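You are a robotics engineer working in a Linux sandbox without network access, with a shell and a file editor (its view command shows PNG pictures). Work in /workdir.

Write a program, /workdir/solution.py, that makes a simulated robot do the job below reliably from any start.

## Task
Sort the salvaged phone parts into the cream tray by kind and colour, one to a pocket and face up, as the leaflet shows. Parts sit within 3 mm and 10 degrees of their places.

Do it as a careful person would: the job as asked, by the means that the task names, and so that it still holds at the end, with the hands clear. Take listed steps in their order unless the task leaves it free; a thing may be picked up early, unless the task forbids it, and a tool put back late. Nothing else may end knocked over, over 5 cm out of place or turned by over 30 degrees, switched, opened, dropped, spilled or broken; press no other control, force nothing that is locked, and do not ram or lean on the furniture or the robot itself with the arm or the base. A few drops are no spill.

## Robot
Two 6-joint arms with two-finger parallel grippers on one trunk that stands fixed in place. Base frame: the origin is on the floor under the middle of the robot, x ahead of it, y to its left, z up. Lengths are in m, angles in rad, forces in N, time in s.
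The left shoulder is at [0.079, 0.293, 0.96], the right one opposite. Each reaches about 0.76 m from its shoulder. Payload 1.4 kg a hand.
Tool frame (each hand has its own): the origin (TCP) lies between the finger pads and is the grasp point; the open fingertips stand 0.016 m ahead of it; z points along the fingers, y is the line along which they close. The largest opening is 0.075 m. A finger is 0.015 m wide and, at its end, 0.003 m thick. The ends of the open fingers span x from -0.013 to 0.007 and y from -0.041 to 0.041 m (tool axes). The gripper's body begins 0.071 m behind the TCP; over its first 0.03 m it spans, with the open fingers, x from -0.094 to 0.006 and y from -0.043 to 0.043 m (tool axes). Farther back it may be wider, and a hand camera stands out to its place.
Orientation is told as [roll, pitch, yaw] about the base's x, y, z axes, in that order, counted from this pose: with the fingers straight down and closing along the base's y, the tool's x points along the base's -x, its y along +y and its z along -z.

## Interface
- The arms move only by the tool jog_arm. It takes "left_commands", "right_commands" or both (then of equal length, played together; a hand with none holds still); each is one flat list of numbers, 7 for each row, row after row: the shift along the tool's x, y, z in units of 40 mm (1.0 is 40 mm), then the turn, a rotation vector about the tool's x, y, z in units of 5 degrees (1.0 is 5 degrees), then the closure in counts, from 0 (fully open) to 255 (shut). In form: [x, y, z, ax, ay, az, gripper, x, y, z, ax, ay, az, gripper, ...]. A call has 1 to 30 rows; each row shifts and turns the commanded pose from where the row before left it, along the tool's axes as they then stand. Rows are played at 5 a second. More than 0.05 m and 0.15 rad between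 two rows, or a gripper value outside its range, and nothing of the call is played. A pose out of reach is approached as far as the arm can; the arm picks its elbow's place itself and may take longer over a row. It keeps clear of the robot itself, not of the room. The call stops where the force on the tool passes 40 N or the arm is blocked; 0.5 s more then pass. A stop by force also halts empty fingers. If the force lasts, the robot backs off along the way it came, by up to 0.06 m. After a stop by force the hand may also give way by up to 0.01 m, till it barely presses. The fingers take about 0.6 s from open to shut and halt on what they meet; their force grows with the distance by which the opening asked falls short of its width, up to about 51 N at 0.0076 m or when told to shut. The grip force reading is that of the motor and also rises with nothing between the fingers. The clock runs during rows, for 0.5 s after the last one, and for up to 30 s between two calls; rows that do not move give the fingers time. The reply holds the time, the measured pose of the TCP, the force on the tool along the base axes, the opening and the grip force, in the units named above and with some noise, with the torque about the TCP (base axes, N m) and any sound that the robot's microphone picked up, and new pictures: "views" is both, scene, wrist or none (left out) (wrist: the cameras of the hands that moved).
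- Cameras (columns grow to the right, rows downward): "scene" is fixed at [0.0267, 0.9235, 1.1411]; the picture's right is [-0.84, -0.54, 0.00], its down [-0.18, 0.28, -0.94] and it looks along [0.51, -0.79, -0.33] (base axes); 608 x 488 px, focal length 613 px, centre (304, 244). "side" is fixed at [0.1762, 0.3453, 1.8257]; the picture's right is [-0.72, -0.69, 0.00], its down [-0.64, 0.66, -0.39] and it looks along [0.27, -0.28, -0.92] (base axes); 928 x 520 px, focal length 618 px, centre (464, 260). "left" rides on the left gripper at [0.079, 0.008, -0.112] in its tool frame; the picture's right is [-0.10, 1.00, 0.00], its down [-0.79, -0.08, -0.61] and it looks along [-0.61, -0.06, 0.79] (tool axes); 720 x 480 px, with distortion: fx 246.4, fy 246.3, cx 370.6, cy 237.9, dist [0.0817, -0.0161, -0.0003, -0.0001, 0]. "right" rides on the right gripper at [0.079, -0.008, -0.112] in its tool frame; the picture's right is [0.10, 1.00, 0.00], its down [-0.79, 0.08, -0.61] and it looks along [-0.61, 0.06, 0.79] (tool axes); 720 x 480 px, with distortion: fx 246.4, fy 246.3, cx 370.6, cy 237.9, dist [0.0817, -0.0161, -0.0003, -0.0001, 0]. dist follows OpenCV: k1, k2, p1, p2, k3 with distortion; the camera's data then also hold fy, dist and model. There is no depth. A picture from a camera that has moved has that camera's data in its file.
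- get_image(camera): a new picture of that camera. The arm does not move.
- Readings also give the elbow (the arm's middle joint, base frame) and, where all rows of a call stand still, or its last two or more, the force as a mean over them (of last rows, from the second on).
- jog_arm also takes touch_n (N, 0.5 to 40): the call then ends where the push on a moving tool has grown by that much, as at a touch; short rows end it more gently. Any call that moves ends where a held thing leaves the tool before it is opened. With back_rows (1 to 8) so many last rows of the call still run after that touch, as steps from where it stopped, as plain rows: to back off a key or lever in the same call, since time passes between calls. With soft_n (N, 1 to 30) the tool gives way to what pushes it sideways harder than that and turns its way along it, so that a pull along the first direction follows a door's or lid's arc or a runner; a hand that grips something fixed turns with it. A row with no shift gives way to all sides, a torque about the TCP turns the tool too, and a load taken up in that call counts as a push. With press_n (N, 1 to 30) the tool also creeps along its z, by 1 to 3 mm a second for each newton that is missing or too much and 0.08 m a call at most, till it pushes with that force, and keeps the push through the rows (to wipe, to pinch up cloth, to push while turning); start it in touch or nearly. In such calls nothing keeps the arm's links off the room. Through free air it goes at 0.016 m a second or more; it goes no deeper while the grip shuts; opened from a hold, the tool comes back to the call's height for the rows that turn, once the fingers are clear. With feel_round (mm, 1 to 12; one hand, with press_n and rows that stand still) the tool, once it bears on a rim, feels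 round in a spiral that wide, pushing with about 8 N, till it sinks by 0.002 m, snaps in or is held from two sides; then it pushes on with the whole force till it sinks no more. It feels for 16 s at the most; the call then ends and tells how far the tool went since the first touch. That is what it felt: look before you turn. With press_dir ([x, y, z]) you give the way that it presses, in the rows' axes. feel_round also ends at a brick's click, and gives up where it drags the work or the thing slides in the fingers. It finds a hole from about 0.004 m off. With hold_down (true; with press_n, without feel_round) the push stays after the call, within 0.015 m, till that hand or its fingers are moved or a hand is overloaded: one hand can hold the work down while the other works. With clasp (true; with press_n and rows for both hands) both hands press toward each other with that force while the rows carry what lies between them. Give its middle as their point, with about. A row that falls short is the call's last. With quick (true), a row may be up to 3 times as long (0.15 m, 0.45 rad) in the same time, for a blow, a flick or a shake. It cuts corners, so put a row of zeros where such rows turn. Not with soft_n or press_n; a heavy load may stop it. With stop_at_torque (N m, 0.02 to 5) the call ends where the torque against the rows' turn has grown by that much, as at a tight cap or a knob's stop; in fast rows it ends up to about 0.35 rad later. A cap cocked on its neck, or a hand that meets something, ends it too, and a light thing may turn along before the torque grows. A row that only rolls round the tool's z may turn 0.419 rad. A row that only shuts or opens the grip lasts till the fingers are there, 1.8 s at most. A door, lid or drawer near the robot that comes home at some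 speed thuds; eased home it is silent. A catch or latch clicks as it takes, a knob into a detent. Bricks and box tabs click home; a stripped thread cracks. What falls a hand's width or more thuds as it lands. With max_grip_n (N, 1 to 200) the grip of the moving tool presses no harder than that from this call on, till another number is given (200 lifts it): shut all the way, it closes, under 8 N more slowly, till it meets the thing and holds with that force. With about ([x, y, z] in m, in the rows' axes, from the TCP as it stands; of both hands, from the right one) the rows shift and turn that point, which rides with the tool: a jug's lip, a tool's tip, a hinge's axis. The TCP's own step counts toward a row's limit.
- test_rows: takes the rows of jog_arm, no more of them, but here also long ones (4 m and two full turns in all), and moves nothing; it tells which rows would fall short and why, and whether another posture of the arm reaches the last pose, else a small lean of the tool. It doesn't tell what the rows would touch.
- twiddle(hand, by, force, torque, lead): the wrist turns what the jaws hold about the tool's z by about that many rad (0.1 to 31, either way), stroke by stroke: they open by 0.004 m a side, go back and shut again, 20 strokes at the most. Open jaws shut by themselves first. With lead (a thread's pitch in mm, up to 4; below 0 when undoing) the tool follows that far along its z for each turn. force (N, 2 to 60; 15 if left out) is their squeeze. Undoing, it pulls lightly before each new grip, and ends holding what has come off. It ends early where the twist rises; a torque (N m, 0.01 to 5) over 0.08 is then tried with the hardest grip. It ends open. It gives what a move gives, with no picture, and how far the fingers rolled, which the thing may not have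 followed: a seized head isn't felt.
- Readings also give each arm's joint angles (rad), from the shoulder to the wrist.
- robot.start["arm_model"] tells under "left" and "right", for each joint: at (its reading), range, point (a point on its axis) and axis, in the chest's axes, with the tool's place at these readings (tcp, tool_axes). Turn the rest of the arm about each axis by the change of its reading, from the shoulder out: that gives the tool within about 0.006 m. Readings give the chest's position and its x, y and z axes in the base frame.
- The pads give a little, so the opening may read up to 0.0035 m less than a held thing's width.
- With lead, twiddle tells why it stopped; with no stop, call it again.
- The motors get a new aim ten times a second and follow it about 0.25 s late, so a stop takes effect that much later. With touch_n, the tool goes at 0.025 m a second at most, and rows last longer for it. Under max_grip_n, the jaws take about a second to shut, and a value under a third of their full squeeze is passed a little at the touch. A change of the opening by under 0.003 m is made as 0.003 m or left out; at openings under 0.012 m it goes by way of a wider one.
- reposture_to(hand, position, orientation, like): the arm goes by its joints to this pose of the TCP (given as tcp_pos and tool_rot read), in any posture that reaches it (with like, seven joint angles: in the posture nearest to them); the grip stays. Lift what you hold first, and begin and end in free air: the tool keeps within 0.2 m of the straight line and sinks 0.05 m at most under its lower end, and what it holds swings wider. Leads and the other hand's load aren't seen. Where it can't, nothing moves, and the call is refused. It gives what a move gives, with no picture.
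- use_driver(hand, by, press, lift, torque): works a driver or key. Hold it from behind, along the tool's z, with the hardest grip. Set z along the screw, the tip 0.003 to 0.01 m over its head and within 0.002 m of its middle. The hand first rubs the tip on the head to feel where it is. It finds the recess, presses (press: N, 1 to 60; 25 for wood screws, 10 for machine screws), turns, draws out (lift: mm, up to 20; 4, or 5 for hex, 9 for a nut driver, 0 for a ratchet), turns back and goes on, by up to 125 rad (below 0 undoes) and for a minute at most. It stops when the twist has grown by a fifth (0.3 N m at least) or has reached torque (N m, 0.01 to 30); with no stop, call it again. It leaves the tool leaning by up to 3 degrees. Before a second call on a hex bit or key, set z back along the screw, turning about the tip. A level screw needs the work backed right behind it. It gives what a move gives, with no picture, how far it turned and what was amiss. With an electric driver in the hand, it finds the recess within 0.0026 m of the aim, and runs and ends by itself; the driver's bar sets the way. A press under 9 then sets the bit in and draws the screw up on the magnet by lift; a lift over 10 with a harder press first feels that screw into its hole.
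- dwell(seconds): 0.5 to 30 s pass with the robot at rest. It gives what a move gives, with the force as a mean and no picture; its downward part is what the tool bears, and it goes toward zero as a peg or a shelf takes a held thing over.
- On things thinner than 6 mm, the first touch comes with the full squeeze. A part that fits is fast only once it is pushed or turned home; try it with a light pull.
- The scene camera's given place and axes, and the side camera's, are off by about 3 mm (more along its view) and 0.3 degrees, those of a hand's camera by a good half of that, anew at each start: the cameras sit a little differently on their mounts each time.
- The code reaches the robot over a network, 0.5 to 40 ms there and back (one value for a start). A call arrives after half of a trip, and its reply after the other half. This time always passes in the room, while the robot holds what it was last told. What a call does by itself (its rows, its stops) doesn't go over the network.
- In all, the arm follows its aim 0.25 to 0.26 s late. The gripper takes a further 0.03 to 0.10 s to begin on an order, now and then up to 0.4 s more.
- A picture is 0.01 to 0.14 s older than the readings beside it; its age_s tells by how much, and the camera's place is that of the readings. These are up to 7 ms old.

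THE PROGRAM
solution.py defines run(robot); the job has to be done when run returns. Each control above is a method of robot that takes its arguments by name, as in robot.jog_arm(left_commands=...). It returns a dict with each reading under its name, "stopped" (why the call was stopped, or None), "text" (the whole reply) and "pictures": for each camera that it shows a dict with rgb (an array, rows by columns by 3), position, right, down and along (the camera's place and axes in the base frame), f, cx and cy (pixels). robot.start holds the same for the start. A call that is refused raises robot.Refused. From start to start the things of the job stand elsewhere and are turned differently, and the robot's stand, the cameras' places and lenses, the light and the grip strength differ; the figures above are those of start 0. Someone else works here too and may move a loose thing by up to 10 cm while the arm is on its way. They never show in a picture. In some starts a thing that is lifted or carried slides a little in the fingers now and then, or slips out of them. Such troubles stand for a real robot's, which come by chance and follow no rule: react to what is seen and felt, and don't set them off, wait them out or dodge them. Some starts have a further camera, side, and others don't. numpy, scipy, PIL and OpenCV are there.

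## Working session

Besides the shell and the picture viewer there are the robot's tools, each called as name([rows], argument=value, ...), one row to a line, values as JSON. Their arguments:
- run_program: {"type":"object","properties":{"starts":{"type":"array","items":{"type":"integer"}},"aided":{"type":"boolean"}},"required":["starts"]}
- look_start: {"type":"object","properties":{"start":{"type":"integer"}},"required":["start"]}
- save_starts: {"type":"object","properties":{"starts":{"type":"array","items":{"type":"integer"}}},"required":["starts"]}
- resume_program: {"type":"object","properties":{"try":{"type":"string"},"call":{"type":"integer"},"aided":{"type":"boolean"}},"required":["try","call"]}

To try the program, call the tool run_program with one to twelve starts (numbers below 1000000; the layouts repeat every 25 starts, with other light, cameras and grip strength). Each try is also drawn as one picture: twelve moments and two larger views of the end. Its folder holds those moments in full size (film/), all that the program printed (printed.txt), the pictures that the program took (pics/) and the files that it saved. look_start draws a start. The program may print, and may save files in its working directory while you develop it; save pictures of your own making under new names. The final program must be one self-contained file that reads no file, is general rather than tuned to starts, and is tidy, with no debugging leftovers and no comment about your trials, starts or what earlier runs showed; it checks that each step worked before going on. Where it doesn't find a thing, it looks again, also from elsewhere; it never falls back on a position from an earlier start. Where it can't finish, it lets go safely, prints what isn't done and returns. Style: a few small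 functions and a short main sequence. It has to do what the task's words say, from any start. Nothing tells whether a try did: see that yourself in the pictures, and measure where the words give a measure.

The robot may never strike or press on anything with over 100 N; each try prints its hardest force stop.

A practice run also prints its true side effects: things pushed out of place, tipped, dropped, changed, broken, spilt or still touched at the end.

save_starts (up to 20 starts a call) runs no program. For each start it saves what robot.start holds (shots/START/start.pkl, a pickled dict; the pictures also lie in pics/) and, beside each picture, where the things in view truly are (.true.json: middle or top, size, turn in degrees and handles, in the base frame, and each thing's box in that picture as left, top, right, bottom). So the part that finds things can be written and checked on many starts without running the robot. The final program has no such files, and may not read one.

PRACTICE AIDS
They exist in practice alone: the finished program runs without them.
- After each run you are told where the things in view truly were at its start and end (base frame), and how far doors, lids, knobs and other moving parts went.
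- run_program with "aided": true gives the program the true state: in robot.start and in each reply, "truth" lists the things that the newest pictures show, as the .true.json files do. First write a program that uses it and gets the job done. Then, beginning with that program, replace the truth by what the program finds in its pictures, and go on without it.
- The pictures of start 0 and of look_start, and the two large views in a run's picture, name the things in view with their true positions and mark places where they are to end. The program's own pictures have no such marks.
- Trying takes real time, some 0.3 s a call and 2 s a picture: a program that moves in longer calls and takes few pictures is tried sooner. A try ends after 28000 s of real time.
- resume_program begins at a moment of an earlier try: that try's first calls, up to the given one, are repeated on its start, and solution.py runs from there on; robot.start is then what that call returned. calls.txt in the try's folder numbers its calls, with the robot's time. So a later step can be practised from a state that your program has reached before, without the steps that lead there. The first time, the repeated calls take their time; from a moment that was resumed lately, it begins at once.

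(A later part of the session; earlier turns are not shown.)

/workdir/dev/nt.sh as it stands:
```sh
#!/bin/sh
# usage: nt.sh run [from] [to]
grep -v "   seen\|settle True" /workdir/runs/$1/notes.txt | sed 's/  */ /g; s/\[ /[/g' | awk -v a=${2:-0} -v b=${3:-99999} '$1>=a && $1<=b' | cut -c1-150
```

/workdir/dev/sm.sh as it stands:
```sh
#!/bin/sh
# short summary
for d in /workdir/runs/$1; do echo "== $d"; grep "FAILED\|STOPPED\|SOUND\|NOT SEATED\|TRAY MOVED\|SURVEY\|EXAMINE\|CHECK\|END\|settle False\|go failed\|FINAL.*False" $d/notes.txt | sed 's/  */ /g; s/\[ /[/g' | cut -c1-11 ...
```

```bash
cd /workdir/dev; ./sm.sh '030*' 40; for d in ../runs/030*; do echo $d; grep FINAL $d/notes.txt | tail -20 | sed 's/  */ /g; s/\[ /[/g' | cut -c1-110; done
```

```text
== /workdir/runs/030_start76
5 SURVEY left
31 SURVEY right
62 TRAY MOVED [3.5 4. 0. 0. 0. 0.9]
68 TRAY MOVED [4.5 3.9 0. 0. 0. 0. ]
79 TRAY MOVED [-0.3 -0.4 0. 0. 0. 3.8]
134 FAILED it is not there
134 EXAMINE [88.8 295.5 -4.1]
157 TRAY MOVED [5.9 1.8 0. 0. 0. -1. ]
160 TRAY MOVED [1.6 -4.1 0. 0. 0. -3.3]
207 FAILED it is not there
207 EXAMINE [-154. -9.6 -6.8]
215 TRAY MOVED [5.1 1.7 0. 0. 0. 0.1]
225 TRAY MOVED [0.6 -1.3 0. 0. 0. 1.9]
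351 TRAY MOVED [-0.6 -5. 0. 0. 0. -0.9]
377 TRAY MOVED [-0.5 -2.2 0. 0. 0. 3. ]
383 TRAY MOVED [0.3 -2.5 0. 0. 0. 1.5]
511 TRAY MOVED [-0.2 -3. 0. 0. 0. 3.3]
514 TRAY MOVED [0.5 -3.3 0. 0. 0. -0.2]
640 LIES module [4.6 -0.2 2.2 -205.1 -199.7 1574.7] NOT SEATED
738 settle False 16 [0.9 1.4 2.1 2.2 -16.8 21. ]
765 settle False 16 [0.7 0.8 2. -10. 2. -4.1]
769 TRAY MOVED [0.8 -1.2 0. 0. 0. -1.1]
769 LIES module [4.6 -1.1 1.6 -199.1 -207.5 1593.4] NOT SEATED
792 CHECK
807 END 892 s
== /workdir/runs/030_start79
3 SURVEY left
29 SURVEY right
98 TRAY MOVED [2.5 0.6 0. 0. 0. -1. ]
103 TRAY MOVED [2.9 0.1 0. 0. 0. -0.6]
142 FAILED it is not there
142 EXAMINE [-160.2 -7.9 -6.5]
293 STOPPED stopped in row 5 (right hand): the held thing left the tool; the commanded pose is now the measure
293 go failed False [-14.7 -98.5 8.5 13.5 -16.3 -23.9]
293 FAILED it did not get there
295 EXAMINE [-22. -223. 0.]
641 TRAY MOVED [-26. 9.9 0. 0. 0. -123.3]
659 CHECK
673 END 832 s
== /workdir/runs/030_start85
3 SURVEY left
29 SURVEY right
301 FAILED it is not there
301 EXAMINE [-154.2 -11.7 -6.9]
466 EXAMINE [-132.3 368.2 1.5]
493 LIES yellow holder [3.5 -0.5 -0. -8.8 -237.2 70.6] NOT SEATED
518 LIES yellow holder [-0.8 -0.2 1.4 -1.7 -11.6 38.6] NOT SEATED
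520 FAILED it is in its pocket after all
686 STOPPED stopped in row 3 (left hand): the held thing left the tool; the commanded pose is now the measured
686 go failed False [0.5 -0.1 -6.3 -0.9 -3.3 0. ]
686 FAILED it slipped
688 EXAMINE [-150.4 167.5 0. ]
768 FAILED the fingers missed it
770 EXAMINE [147.3 -389. 0. ]
806 CHECK
821 END 928 s
== /workdir/runs/030_start89
3 SURVEY left
29 SURVEY right
100 TRAY MOVED [2.2 -2.8 0. 0. 0. -1. ]
106 TRAY MOVED [2. -2.8 0. 0. 0. -0.1]
144 TRAY MOVED [1.3 -2.2 0. 0. 0. -0.6]
147 TRAY MOVED [2.1 -2.4 0. 0. 0. -2.2]
186 TRAY MOVED [2.1 -0.9 0. 0. 0. -2.6]
188 TRAY MOVED [2.3 -1.5 0. 0. 0. -2.6]
310 TRAY MOVED [4.7 -2.4 0. 0. 0. -4.2]
316 TRAY MOVED [5.3 -2.9 0. 0. 0. -5.2]
318 TRAY MOVED [2. 1.5 0. 0. 0. -0.3]
355 EXAMINE [-29.7 -352.3 0.9]
381 TRAY MOVED [4.6 -1.3 0. 0. 0. -0.3]
383 TRAY MOVED [4.6 -1.3 0. 0. 0. -1.4]
473 TRAY MOVED [4.1 -1.8 0. 0. 0. -1.2]
475 TRAY MOVED [3.8 -0.9 0. 0. 0. -0.4]
556 TRAY MOVED [2.8 -1.1 0. 0. 0. 0.9]
558 TRAY MOVED [3. -1.5 0. 0. 0. -0.3]
562 TRAY MOVED [3.3 -2.3 0. 0. 0. -2.1]
568 TRAY MOVED [3.3 -1.5 0. 0. 0. 0.2]
571 TRAY MOVED [4. -2. 0. 0. 0. -1.6]
571 LIES bezel [-0.3 -2.8 1.2 -4.3 -203.1 -3133.2] NOT SEATED
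573 TRAY MOVED [3. -1.8 0. 0. 0. -0.5]
573 FAILED it is in its pocket after all
683 TRAY MOVED [3.4 -1.4 0. 0. 0. 0.4]
687 TRAY MOVED [3.5 -1.5 0. 0. 0. 2.4]
690 TRAY MOVED [3.6 -1.2 0. 0. 0. 0.9]
690 CHECK
703 EXAMINE [-65. 41.8 0. ]
709 FINAL bezel bezel [0. -3. 1. -76.4 95.1 1574.2] 0.7 False
717 FAILED the fingers missed it
719 EXAMINE [-71. 38.6 0. ]
726 CHECK
741 END 863 s
== /workdir/runs/030_start95
5 SURVEY left
31 SURVEY right
189 FAILED the fingers missed it
191 EXAMINE [-154.8 -11.7 0. ]
285 EXAMINE [-101.8 391.1 -4. ]
317 STOPPED stopped in row 16 (right hand): the held thing left the tool; the commanded pose is now the measur
317 go failed False [-13.6 12.4 -0.1 0. 3. 2.3]
317 FAILED it did not get there
323 EXAMINE [-153.4 -44.1 -7. ]
329 SURVEY right
352 SURVEY left
393 settle False 16 [-1.5 -0.4 0.1 53. -116.9 1.4]
393 FAILED the hand did not settle
393 EXAMINE [7.6 -77.8 5.1]
421 settle False 16 [0. 0.4 0.4 -3.1 -227.3 -25.3]
421 FAILED the hand did not settle
421 EXAMINE [7.5 -77.9 5.2]
603 EXAMINE [89.3 262.8 5.2]
741 settle False 16 [0.9 -0. 1.3 7.5 6.4 2.6]
741 FAILED the hand did not settle
741 EXAMINE [-171.2 -345.5 3. ]
869 CHECK
884 END 1093 s
== /workdir/runs/030_start97
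5 SURVEY left
31 SURVEY right
389 FAILED it is not there
389 EXAMINE [-155.3 -42.9 -7. ]
483 EXAMINE [107.5 258.9 2.8]
641 LIES module [4.1 -0.7 2.2 -197.6 -189.6 1513.6] NOT SEATED
722 CHECK
737 END 866 s
../runs/030_start76
806 FINAL blue board blue board [0.5 -0. -0.4 5.5 -2. -23.5] 0.56 True
806 FINAL blue board blue board [-0.1 0. 0.1 2.9 1.1 -27.7] 0.6 True
806 FINAL green board green board [1. -0.3 -0.1 1.2 -12.3 12.6] 0.53 True
806 FINAL green board green board [0.5 0.5 -0. 4.8 0.6 29.2] 0.57 True
806 FINAL black board black board [-0.1 -0.1 0. 5.7 5.4 -11.5] 0.56 True
806 FINAL black board black board [0.7 0. -0. 5.5 5.3 -2.7] 0.58 True
806 FINAL red holder red holder [0.2 0.1 -0.3 -2.7 -20.9 26.3] 0.61 True
806 FINAL red holder red holder [-0.3 0.4 0.6 -10.3 -9.6 -5. ] 0.5 True
806 FINAL yellow holder yellow holder [-0.3 0.7 0.5 18.5 -6. 17.5] 0.48 True
806 FINAL yellow holder yellow holder [0.2 0.8 0.2 -9.2 -11.3 10.1] 0.62 True
806 FINAL purple holder purple holder [0.3 -0.2 -0.1 -8.7 -10.1 14. ] 0.6 True
806 FINAL purple holder purple holder [0.1 0. 0.7 -6.7 -10.8 -21.6] 0.63 True
806 FINAL bezel bezel [0.3 -0. 0.3 -16.4 8. 19.1] 0.55 True
806 FINAL bezel bezel [0.3 -0.2 -0.2 -12.4 17.5 1580.4] 0.5 True
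806 FINAL bezel bezel [-0.1 -0.3 -0.2 8.8 7.6 1540.7] 0.59 True
806 FINAL bezel bezel [-0.6 -0.4 -0.1 -5.3 7.6 6.5] 0.57 True
806 FINAL module module [0.7 -1. 0. -11.4 -12.3 1569.7] 0.53 True
806 FINAL module module [-0.7 0.8 0.3 1. -5.3 -26.2] 0.49 True
806 FINAL module module [0.7 0.7 0. -3.9 -5.9 -3. ] 0.66 True
806 FINAL module module [0.1 0.7 0.2 -10. -5. 1575.7] 0.51 True
../runs/030_start79
672 FINAL blue board blue board [0.8 -0.1 -0.6 8.1 -4.6 -3.8] 0.54 True
672 FINAL blue board blue board [-0.2 0.5 -0.2 12.5 3.8 -16.8] 0.59 True
672 FINAL green board green board [0.2 -0.4 -0.2 6.4 5.7 -18.4] 0.54 True
672 FINAL green board green board [0.9 0.3 0. 3.8 -1.7 -12.1] 0.64 True
672 FINAL black board black board [0.2 -0.6 0.3 4.7 5.7 -1.2] 0.61 True
672 FINAL black board black board [0.5 0.6 -0.3 1.5 -2.4 8.4] 0.66 True
672 FINAL red holder red holder [-0.2 0.7 0.3 -2.3 -9.1 15.4] 0.68 True
672 FINAL red holder red holder [-0.2 -0.5 0.3 1.4 -16.9 -11.4] 0.67 True
672 FINAL yellow holder yellow holder [0.5 -0.7 0. -8.7 -7.4 -2.8] 0.6 True
672 FINAL yellow holder yellow holder [0.1 -0.2 0.5 -4.5 -9.8 16.7] 0.54 True
672 FINAL purple holder purple holder [-0.1 0.2 0.4 2.3 -8.7 -20.1] 0.59 True
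672 FINAL purple holder purple holder [-0.9 -0.1 0.4 -3.6 -9.7 3.3] 0.65 True
672 FINAL bezel bezel [-0.6 0. -0.4 -4.8 11.2 -3.4] 0.59 True
672 FINAL bezel bezel [0.1 -0. -0.3 9.6 3.5 1562. ] 0.56 True
672 FINAL bezel bezel [0.5 -0.8 -0.2 2.5 12. 30.4] 0.56 True
672 FINAL bezel bezel [-1.1 0.3 -0.2 2.5 10.7 19.4] 0.57 True
672 FINAL module module [0.1 -0.1 -0. -14. -10.9 1573.1] 0.51 True
672 FINAL module module [-0.5 0.1 0.1 -11.8 -7.2 1575.3] 0.49 True
672 FINAL module module [-1.1 -0. 0.2 -2.4 1.6 -1576.6] 0.59 True
672 FINAL module module [0.7 -0.4 -0.1 -9. 0.5 1545.1] 0.62 True
../runs/030_start85
819 FINAL blue board blue board [0.8 -0.4 0. 7.2 0.2 -14.7] 0.62 True
819 FINAL blue board blue board [-0.8 -0.2 0. 8. 2. -17.2] 0.54 True
819 FINAL green board green board [0.7 -0.7 -0.3 3.3 -8.4 -40.2] 0.49 True
819 FINAL green board green board [-0.8 -0.4 0.1 6.2 -1.5 -12.4] 0.52 True
819 FINAL black board black board [0.3 -0.4 0. 6.5 2.3 -38.4] 0.56 True
819 FINAL black board black board [0.4 -0.8 0.2 1.7 -3.1 -1.5] 0.65 True
819 FINAL red holder red holder [-0.5 -0.4 0. -15.2 -22.9 -3.7] 0.66 True
819 FINAL red holder red holder [-1.1 -0.4 0.9 -11.7 -15.1 -1.9] 0.58 True
819 FINAL yellow holder yellow holder [0.3 0.2 -0.3 8. -12.7 2.3] 0.52 True
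819 FINAL yellow holder yellow holder [1.3 -0. -0.8 -0.9 -11.2 51.5] 0.55 True
819 FINAL purple holder purple holder [-0. 0.4 0.4 16.8 1.6 6.7] 0.57 True
819 FINAL purple holder purple holder [-0.8 -0. 1. -14.3 33.3 -14.1] 0.48 True
819 FINAL bezel bezel [-0.2 0.6 0.3 2.6 7. -2.4] 0.6 True
819 FINAL bezel bezel [0.6 0.4 -0. 9.6 -21.2 1603.2] 0.59 True
819 FINAL bezel bezel [0.3 -0.4 -0.3 -2.7 8.4 -16.3] 0.53 True
819 FINAL bezel bezel [0.6 0.2 -0.2 4.3 4.2 15.1] 0.55 True
819 FINAL module module [1.2 0.1 0. 0.8 -7. 8.2] 0.51 True
819 FINAL module module [0. 0.6 0.1 1.2 -10.4 23. ] 0.42 True
819 FINAL module module [0.2 0.4 0.1 -2.8 -8.3 -26.4] 0.48 True
819 FINAL module module [-0.9 -1.3 0.1 -2.2 -5. 1.8] 0.54 True
../runs/030_start89
740 FINAL blue board blue board [-0.1 -0.5 -0.2 7.4 5.6 3.8] 0.51 True
740 FINAL blue board blue board [0.4 0.4 -0.6 7.5 1.7 -26.1] 0.6 True
740 FINAL green board green board [-0.3 -0.7 -0. 2.8 0.7 3.1] 0.49 True
740 FINAL green board green board [1.1 0.7 -0.1 0. 3.8 -9.8] 0.6 True
740 FINAL black board black board [0.7 -0.2 -0.1 1.1 -3.2 38.2] 0.59 True
740 FINAL black board black board [0.9 -0.1 0. 5.4 8.9 -89.5] 0.57 True
740 FINAL red holder red holder [-0.5 0.4 0. 6.2 -9.4 16.8] 0.64 True
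740 FINAL red holder red holder [-0.1 0.1 0.7 -12.7 -1.3 38.9] 0.61 True
740 FINAL yellow holder yellow holder [0.1 -0.2 0.5 6.3 -7.9 -27.8] 0.53 True
740 FINAL yellow holder yellow holder [-0.5 -0. 0.4 -3.3 -12. -37.6] 0.51 True
740 FINAL purple holder purple holder [-0.1 1. 0.4 3.5 -8.9 3.5] 0.55 True
740 FINAL purple holder purple holder [0.7 0.2 0.3 -5. -7.6 3.1] 0.62 True
740 FINAL bezel bezel [-1.4 0.9 0.1 6.4 5.5 -18.6] 0.52 True
740 FINAL bezel bezel [-0.9 -0.5 -0.2 -21.2 1.3 14.4] 0.5 True
740 FINAL bezel bezel [0.3 -0.4 -0.3 7.6 7.9 136.1] 0.41 True
740 FINAL bezel bezel [-1.1 1.5 0. -3.4 11.9 -22.3] 0.51 True
740 FINAL module module [-0.4 0.9 0.1 -2.6 -15.3 1558.7] 0.46 True
740 FINAL module module [-0.8 0.1 0.3 -2.5 -8.3 -9.3] 0.44 True
740 FINAL module module [-0.2 0.9 0. -2.1 2.6 68.8] 0.5 True
740 FINAL module module [0.4 -0. 0. -0.8 -3.6 1615. ] 0.42 True
../runs/030_start95
882 FINAL blue board blue board [-1. 0.2 0.3 2.1 0.7 -27.5] 0.57 True
882 FINAL blue board blue board [0.4 0.1 -0.3 2.6 3.4 1.2] 0.61 True
882 FINAL green board green board [0.7 0.5 -0.3 0.3 -11.3 29.5] 0.51 True
882 FINAL green board green board [-0.6 -0. -0. 4. -3.7 -23. ] 0.52 True
882 FINAL black board black board [0. 0.2 0. -8.4 -15.9 26.4] 0.48 True
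882 FINAL black board black board [-0.3 0. 0.2 3.8 0. -16.5] 0.47 True
882 FINAL red holder red holder [-1.2 0.2 0.6 -9.1 -9.2 -8.9] 0.52 True
882 FINAL red holder red holder [0.2 0.4 0.5 -7. 0.8 -17.6] 0.62 True
882 FINAL yellow holder yellow holder [0.3 -0.1 0.3 0.6 -14.6 4.7] 0.52 True
882 FINAL yellow holder yellow holder [0.3 0.9 0.7 -2.8 -6.4 14.3] 0.59 True
882 FINAL purple holder purple holder [0.4 0.2 0.3 -0.9 -4.4 -26.7] 0.56 True
882 FINAL purple holder purple holder [-0.2 -0.2 0.4 -0. -14.1 -7.9] 0.65 True
882 FINAL bezel bezel [-0.1 0.1 -0.2 12.7 4.4 -7.4] 0.53 True
882 FINAL bezel bezel [0. 0. 0.1 -6.2 14.4 1569. ] 0.64 True
882 FINAL bezel bezel [-0.7 0.2 0.1 2. 12.4 -13.3] 0.61 True
882 FINAL bezel bezel [-0.8 0.2 -0.1 9. 1.4 1563. ] 0.58 True
882 FINAL module module [1.2 0. -0.2 12.6 -8.7 0.3] 0.56 True
882 FINAL module module [0.8 0.4 0. -3.9 -5.1 1588.4] 0.55 True
882 FINAL module module [0.4 -0.7 0.1 1.4 -8.7 13.3] 0.59 True
882 FINAL module module [-0.7 -0.9 0.2 15.1 -1.3 -3116.8] 0.58 True
../runs/030_start97
735 FINAL blue board blue board [1.3 0. -0.4 7.2 -7.4 -27.8] 0.55 True
735 FINAL blue board blue board [0. 0.3 -0.6 9.8 8.9 -30.4] 0.57 True
735 FINAL green board green board [0.9 0.2 0.1 5.1 -19.1 4.4] 0.46 True
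735 FINAL green board green board [0.1 0.1 -0.2 5.9 3.2 21.5] 0.51 True
735 FINAL black board black board [1.1 -0.2 -0.1 -1.4 -8.5 -26. ] 0.55 True
735 FINAL black board black board [0.3 0.1 -0.3 7.1 4. 13.2] 0.55 True
735 FINAL red holder red holder [-0.1 0.3 0.6 8.1 -14. 4.1] 0.59 True
735 FINAL red holder red holder [-0.4 -0.2 1. -5.6 -15.1 -5.4] 0.55 True
735 FINAL yellow holder yellow holder [-0.7 -0.7 0.4 0.4 -4.8 -39.7] 0.51 True
735 FINAL yellow holder yellow holder [-0.8 -0. 0.2 -3.3 -5.9 -13.3] 0.51 True
735 FINAL purple holder purple holder [-0.5 0.7 0.1 6.1 -7.3 27.5] 0.6 True
735 FINAL purple holder purple holder [-0.6 0.3 0.6 -10. -9.6 -21.2] 0.61 True
735 FINAL bezel bezel [0.8 0.4 -0.1 12.5 6.7 20.1] 0.57 True
735 FINAL bezel bezel [-0.1 -0.5 -0.2 -22.1 -8.7 -24.4] 0.5 True
735 FINAL bezel bezel [-1.1 0.3 -0.2 10.6 15.5 1577.5] 0.51 True
735 FINAL bezel bezel [-1.2 -0. -0.5 7.5 10.5 3.5] 0.49 True
735 FINAL module module [0.2 0.8 -0.2 -9.5 -13. 1535.7] 0.49 True
735 FINAL module module [0.5 0.7 0.2 -2.6 -11. -16.1] 0.49 True
735 FINAL module module [0.4 0.3 0.1 -3.8 -9.9 15.9] 0.61 True
735 FINAL module module [-0.8 -0.4 0.2 0.5 -1.1 1581.7] 0.52 True
```

View /workdir/runs/030_start79/film.png

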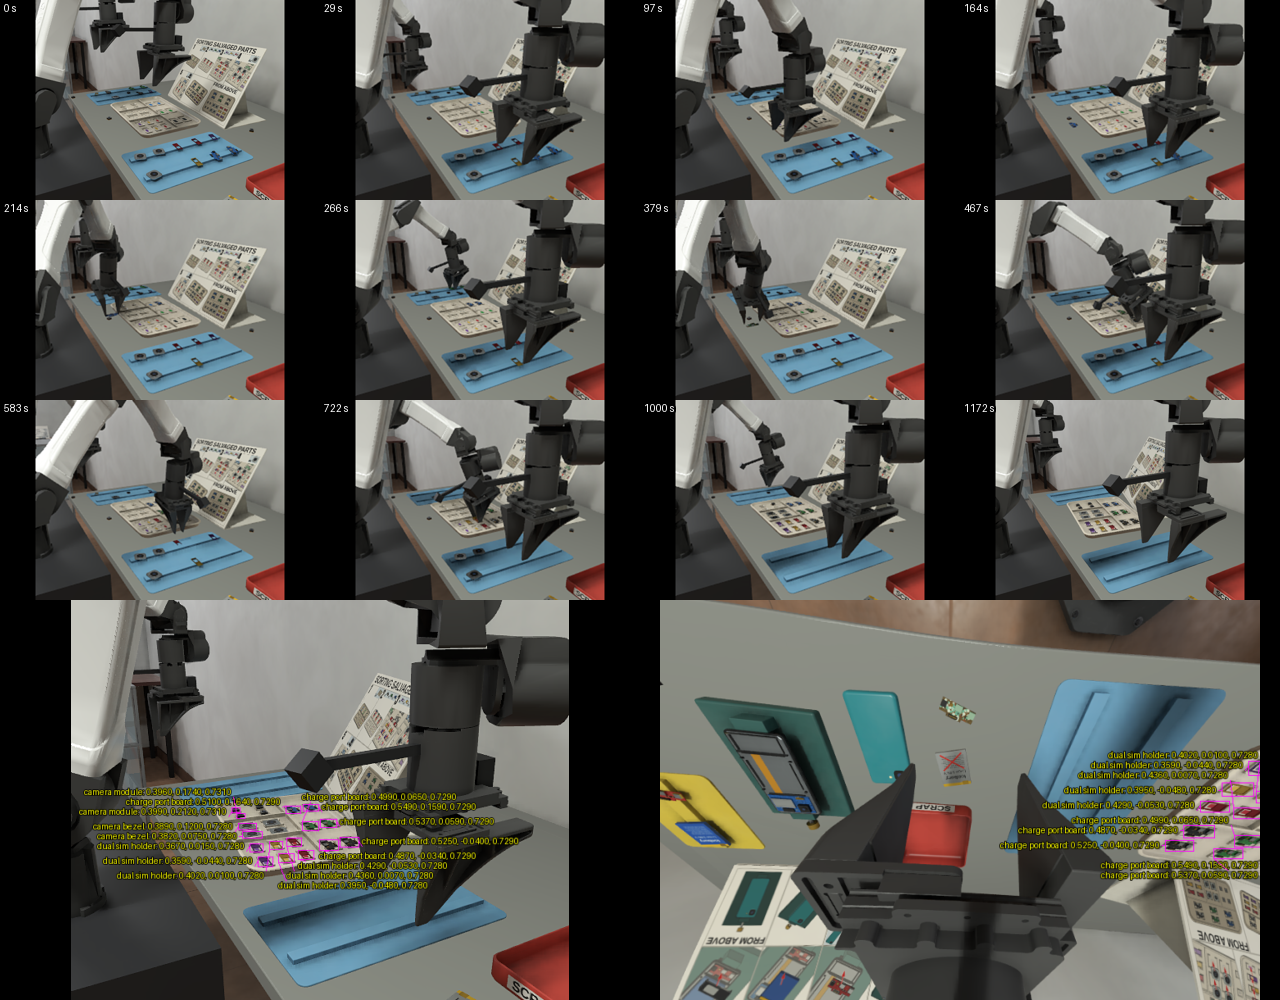

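```bash
cd /workdir/dev; ./nt.sh 030_start79 600 673 | grep -v FINAL| cut -c1-170; echo; ./nt.sh 030_start95 300 470 | grep -v "seen" | cut -c1-170
```

```text
600 obs 0.58 [2. -0.3 0.1]
600 in hand [0.8 -0.1 0.5 -0.8 -20.5 -0.5] 0.42 wide [0.2 1.2 -39.8] 0.43 view 599
602 obs 0.53 [1.7 -0.2 0.2]
610 obs 0.51 [1.1 -1.1 0.9]
612 obs 0.5 [1.4 -0.6 0.7]
612 RELEASE module [0.2 -0.1 2.6 26.9 -27.3 -1566.9] tip z 5.7
615 obs 0.56 [1.1 -0.5 -0.4]
615 locate module black share 0.7 moved [-1.1 -0.2 0. -5. ] z 0.0 tilt 0.3 | loc 0.56 [1.1 -0.5 -0.4] view 614
615 LIES module [-0.9 -0.2 0. -0.4 -6.6 -1572. ] seated
615 PLAN module [233.4 -281.4 -7.1 -0.1 3.5 725.8] 0.55 ('right', 50, 0, 1) to [-155. -10. 0.] s 4.7
618 locate module black share 0.59 moved [4.2 -4.4 -0.1 -37.1] z -7.1 tilt 1.0 | loc None view 617
627 shut 13.3 tip [240. -285.2 -3.9]
630 refind False share 0.16 4.2 s view 629
630 obs 0.16 [4.5 -6.9 -5.3]
630 in hand [2. 0. 1.1 1. 38.2 -1.3] 0.49 wide [2.5 0.4 68.8] 0.58 view 629
638 refind False share 0.17 2.9 s view 637
638 obs 0.17 [3.3 -6.3 -5.2]
638 locate module black share 0.52 moved [1.8 6.6 0.1 4.1] z -6.9 tilt 0.6 | loc 0.17 [3.3 -6.3 -5.2] view 637
638 LIES module [-0. 6.9 0.1 7.2 -9.1 1578.8] False
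638 PLAN module [-155. -3.1 -6.9 7.2 -9.1 1578.8] 0.41 ('left', 8, 3, 0) to [-65.5 97.5 -0.6] s 2.8
641 refind True share 0.12 5.3 s view 640
641 TRAY MOVED [-26. 9.9 0. 0. 0. -123.3]
641 locate module black share 0.86 moved [-0.2 -5.3 -0.3 40.3] z -7.2 tilt 0.4 | loc 0.54 [0.1 0. -0.3] view 640
643 locate module black share 0.79 moved [0.4 0.2 -0.6 -9.3] z -7.6 tilt 0.4 | loc 0.51 [0.6 0.1 -0.2] view 642
647 shut 13.3 tip [-166.5 -9.6 -2.8]
650 obs 0.57 [-0.2 -0.3 0.8]
650 in hand [0.3 -0. -0. -0.2 -14.2 0. ] 0.58 wide [1. -1.2 -13. ] 0.58 view 649
653 obs 0.53 [0.3 -0.6 0.4]
656 obs 0.51 [0.3 -0.5 0.5]
656 RELEASE module [-0.1 -0.1 1.1 6.3 -12.9 1564.1] tip z 5.6
659 obs 0.54 [-0.4 -0.3 0.6]
659 locate module black share 0.67 moved [0.6 -0.2 -0.2 -6.1] z -0.2 tilt 0.2 | loc 0.54 [-0.4 -0.3 0.6] view 658
659 LIES module [0.5 -0.4 -0.2 -2.9 -1.2 1558. ] seated
659 CHECK
672 locate board blue share 0.67 moved [0.1 -0.1 -0.1 -1.7] z -0.6 tilt 0.5 | loc 0.65 [-0.2 -0.9 0.7] view 662
672 locate board blue share 0.74 moved [0. 0. -0. -0.8] z -0.2 tilt 0.7 | loc 0.65 [-0.2 -0.9 0.7] view 662
672 locate board green share 0.67 moved [-0.4 -0.2 0.4 5.3] z -0.2 tilt 0.5 | loc 0.65 [-0.4 -0.7 0.8] view 666
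672 locate board green share 0.8 moved [-0.1 -0.1 0. -3.7] z 0.0 tilt 0.2 | loc 0.65 [-0.4 -0.7 0.8] view 666
672 locate board black share 0.77 moved [-0.2 -0.2 0.3 -5. ] z 0.3 tilt 0.4 | loc 0.67 [-0.9 0. 1.1] view 671
672 locate board black share 0.82 moved [0.3 -0. -0.2 3.8] z -0.3 tilt 0.2 | loc 0.67 [-0.9 0. 1.1] view 671
672 locate holder red share 0.85 moved [-0.1 -0. -0. -1.9] z 0.3 tilt 0.5 | loc 0.67 [-0.9 0. 1.1] view 671
672 locate holder red share 0.84 moved [0.1 0.1 -0.1 -4.3] z 0.3 tilt 1.0 | loc 0.67 [-0.9 0. 1.1] view 671
672 locate holder yellow share 0.75 moved [0.3 -0.1 -0.6 -0.5] z 0.0 tilt 0.7 | loc 0.66 [0.7 0.6 0.5] view 669
672 locate holder yellow share 0.68 moved [-0. -0. 0.1 11.4] z 0.5 tilt 0.6 | loc 0.66 [0.7 0.6 0.5] view 669
672 locate holder purple share 0.74 moved [0.3 -0. -0.4 -8.9] z 0.4 tilt 0.5 | loc 0.66 [0.7 0.6 0.5] view 669
672 locate holder purple share 0.81 moved [-0. 0.2 -0.3 -6.9] z 0.4 tilt 0.6 | loc 0.66 [0.7 0.6 0.5] view 669
672 locate bezel black share 0.73 moved [-0.2 -0. 0.3 1.8] z -0.4 tilt 0.7 | loc 0.65 [-0.4 -0.7 0.8] view 666
672 locate bezel black share 0.7 moved [0.4 -0. -0.2 -1.6] z -0.3 tilt 0.5 | loc 0.65 [-0.4 -0.7 0.8] view 666
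672 locate bezel black share 0.7 moved [-0.4 0.1 -0.1 -12.2] z -0.2 tilt 0.7 | loc 0.64 [0. -0.4 -0.5] view 664
672 locate bezel black share 0.72 moved [-0.3 0.2 -0.2 13.6] z -0.2 tilt 0.6 | loc 0.64 [0. -0.4 -0.5] view 664
672 locate module black share 0.64 moved [0.3 0.1 -0.1 36.2] z -0.0 tilt 0.9 | loc 0.65 [-0.2 -0.9 0.7] view 662
672 locate module black share 0.62 moved [-0.2 0.2 0.3 -2.2] z 0.1 tilt 0.7 | loc 0.65 [-0.2 -0.9 0.7] view 662
672 locate module black share 0.73 moved [-0.1 0.1 0.1 -4.6] z 0.2 tilt 0.1 | loc 0.61 [0.4 -0.7 0.5] view 660
672 locate module black share 0.78 moved [0.2 -0. 0. -12.9] z -0.1 tilt 0.5 | loc 0.61 [0.4 -0.7 0.5] view 660
672 base [('left', array([-478.5, -60. , -726.6]), np.float64(2.7713157729351865)), ('right', array([-469.2, -63.4, -723.7]), np.float64(-3.1478101819
673 END 832 s

301 obs 0.88 [-0.1 -0.2 -1.1]
301 in hand [-1.7 0.1 -2. -17.1 -1.2 16.3] 0.8 wide [-1.1 -3. 3.5] 0.83 view 300
306 obs 0.81 [-0.1 0.3 -1.5]
306 locate board black share 0.9 moved [-0.2 0.3 0.1 -16.8] z -6.9 tilt 0.5 | loc 0.81 [-0.1 0.3 -1.5] view 305
306 LIES black board [-1. 0.8 0.1 7.6 -2.6 -25.5] False
306 PLAN black board [-156. -9.2 -6.9 7.6 -2.6 -25.5] 0.72 ('right', 32, 0, 0) to [47.8 -100.3 0. ] s 1.6
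310 locate board black share 0.77 moved [-0.1 1.6 0.5 -6.4] z -6.4 tilt 0.5 | loc 0.43 [-2. 0.4 1.8] view 309
312 locate board black share 0.76 moved [-1.1 -1.2 0.6 -3.4] z -6.4 tilt 0.2 | loc 0.44 [-2.6 -0.3 1.1] view 311
315 shut 43.4 tip [-160.9 -6.7 -6. ]
317 STOPPED stopped in row 16 (right hand): the held thing left the tool; the commanded pose is now the measured one
317 go failed False [-13.6 12.4 -0.1 0. 3. 2.3]
317 FAILED it did not get there
318 shut 8.1 tip [29.4 -87.6 29.4]
323 EXAMINE [-153.4 -44.1 -7. ]
329 SURVEY right
347 refind False share 0.4 3.7 s view 346
351 mats {'left': array([-28.5, 313. , -117.6]), 'right': array([-48.5, -294.9, 42.7])}
352 SURVEY left
374 mats {'left': array([-29.8, 312.2, -118. ]), 'right': array([-48.5, -294.9, 42.7])}
374 PLAN black board [7.7 -77.7 5.2 -71. -247.8 546.7] 0.47 ('right', 22, 0, 0) to [47.8 -100.3 0. ] s 0.7
377 locate board black share 0.64 moved [-0.1 -0.1 -0.1 0.3] z 5.1 tilt 14.0 | loc 0.76 [0.4 0.2 0.4] view 376
393 settle False 16 [-1.5 -0.4 0.1 53. -116.9 1.4]
393 FAILED the hand did not settle
393 EXAMINE [7.6 -77.8 5.1]
401 there black board [7.7 -77.7 5.2 -65.9 -243.9 550.1] 0.49 False
401 PLAN black board [7.7 -77.7 5.2 -65.9 -243.9 550.1] 0.49 ('right', 27, 0, 0) to [47.8 -100.3 0. ] s 0.4
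403 locate board black share 0.66 moved [-0.2 -0.2 0. -5.6] z 5.2 tilt 14.4 | loc 0.76 [-0.1 0.1 -0. ] view 402
405 locate board black share 0.58 moved [0. -0. -0. 2.6] z 5.2 tilt 13.9 | loc 0.69 [0.6 0.2 0.3] view 404
421 settle False 16 [0. 0.4 0.4 -3.1 -227.3 -25.3]
421 FAILED the hand did not settle
421 EXAMINE [7.5 -77.9 5.2]
429 there black board [7.6 -77.7 5.2 -70.3 -245.7 542.6] 0.48 False
429 there black board [-3.5 -45.4 7.8 -14.8 -12.4 -1573. ] 0.16 False
429 PLAN black board [7.6 -77.7 5.2 -70.3 -245.7 542.6] 0.48 ('right', 36, 0, 0) to [47.8 -100.3 0. ] s 0.8
432 locate board black share 0.61 moved [0. -0.1 0. -2.6] z 5.2 tilt 14.3 | loc 0.77 [-0.1 0.1 -0.1] view 431
435 locate board black share 0.51 moved [-0.1 0.1 -0. 16.6] z 5.2 tilt 15.1 | loc 0.77 [0.9 -0.3 0.2] view 434
439 shut 43.4 tip [4.3 -78.8 3. ]
442 obs 0.69 [0. 0. 0.5]
442 in hand [-0.8 0.1 -0.3 3.6 15.1 -2. ] 0.67 wide [-0.9 -0.1 13.5] 0.67 view 441
445 obs 0.67 [0.6 -0.3 -0.3]
447 obs 0.64 [1.1 -0.5 0.3]
447 RELEASE black board [0.1 0.1 8.9 -1. 15.3 -2.4] tip z 7.8
450 obs 0.6 [-0.1 -0.6 -0.4]
450 locate board black share 0.67 moved [-0. 0.1 -0.3 -12.7] z -0.3 tilt 0.6 | loc 0.6 [-0.1 -0.6 -0.4] view 449
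450 LIES black board [0.1 0.2 -0.3 9.8 2.9 -15.2] seated
450 PLAN red holder [16.7 -244.8 3. -3.8 1. -3080. ] 0.71 ('right', 16, 2, 2) to [-155. -10. -785.4] s 4.0
452 locate holder red share 0.92 moved [-0. -0.3 0.2 -9.5] z 3.2 tilt 0.4 | loc 0.59 [-0.1 -0.1 1.4] view 451
454 locate holder red share 0.88 moved [-0.6 -0.1 0.5 -2.1] z 3.5 tilt 0.4 | loc 0.6 [-0.1 -0.1 1.4] view 453
457 shut 35.3 tip [12. -245.2 1.1]
460 obs 0.92 [0.5 0.1 -0.9]
460 in hand [-0.5 0.1 -0.7 -10.4 -2.4 12.2] 0.77 wide [0.1 -1.6 12.3] 0.78 view 459
465 obs 0.91 [-0.2 0.4 -0.7]
465 locate holder red share 0.93 moved [-1.7 -1.7 -0.1 10.6] z -7.1 tilt 0.8 | loc 0.91 [-0.2 0.4 -0.7] view 464
465 LIES red holder [-2.5 -1.6 -0.1 -0.6 14.2 1. ] False
465 PLAN red holder [-157.5 -11.6 -7.1 -6.2 13.2 -784.3] 0.74 ('right', 16, 0, 0) to [-7.3 -65.2 0. ] s 2.6
467 locate holder red share 0.92 moved [0.3 0. -0.1 -1.2] z -7.2 tilt 0.5 | loc 0.76 [-0.6 0.3 -1.1] view 466
469 locate holder red share 0.9 moved [0.3 -0.1 -0.6 -1.3] z -7.6 tilt 0.4 | loc 0.89 [0.2 0.4 -0.8] view 468
```

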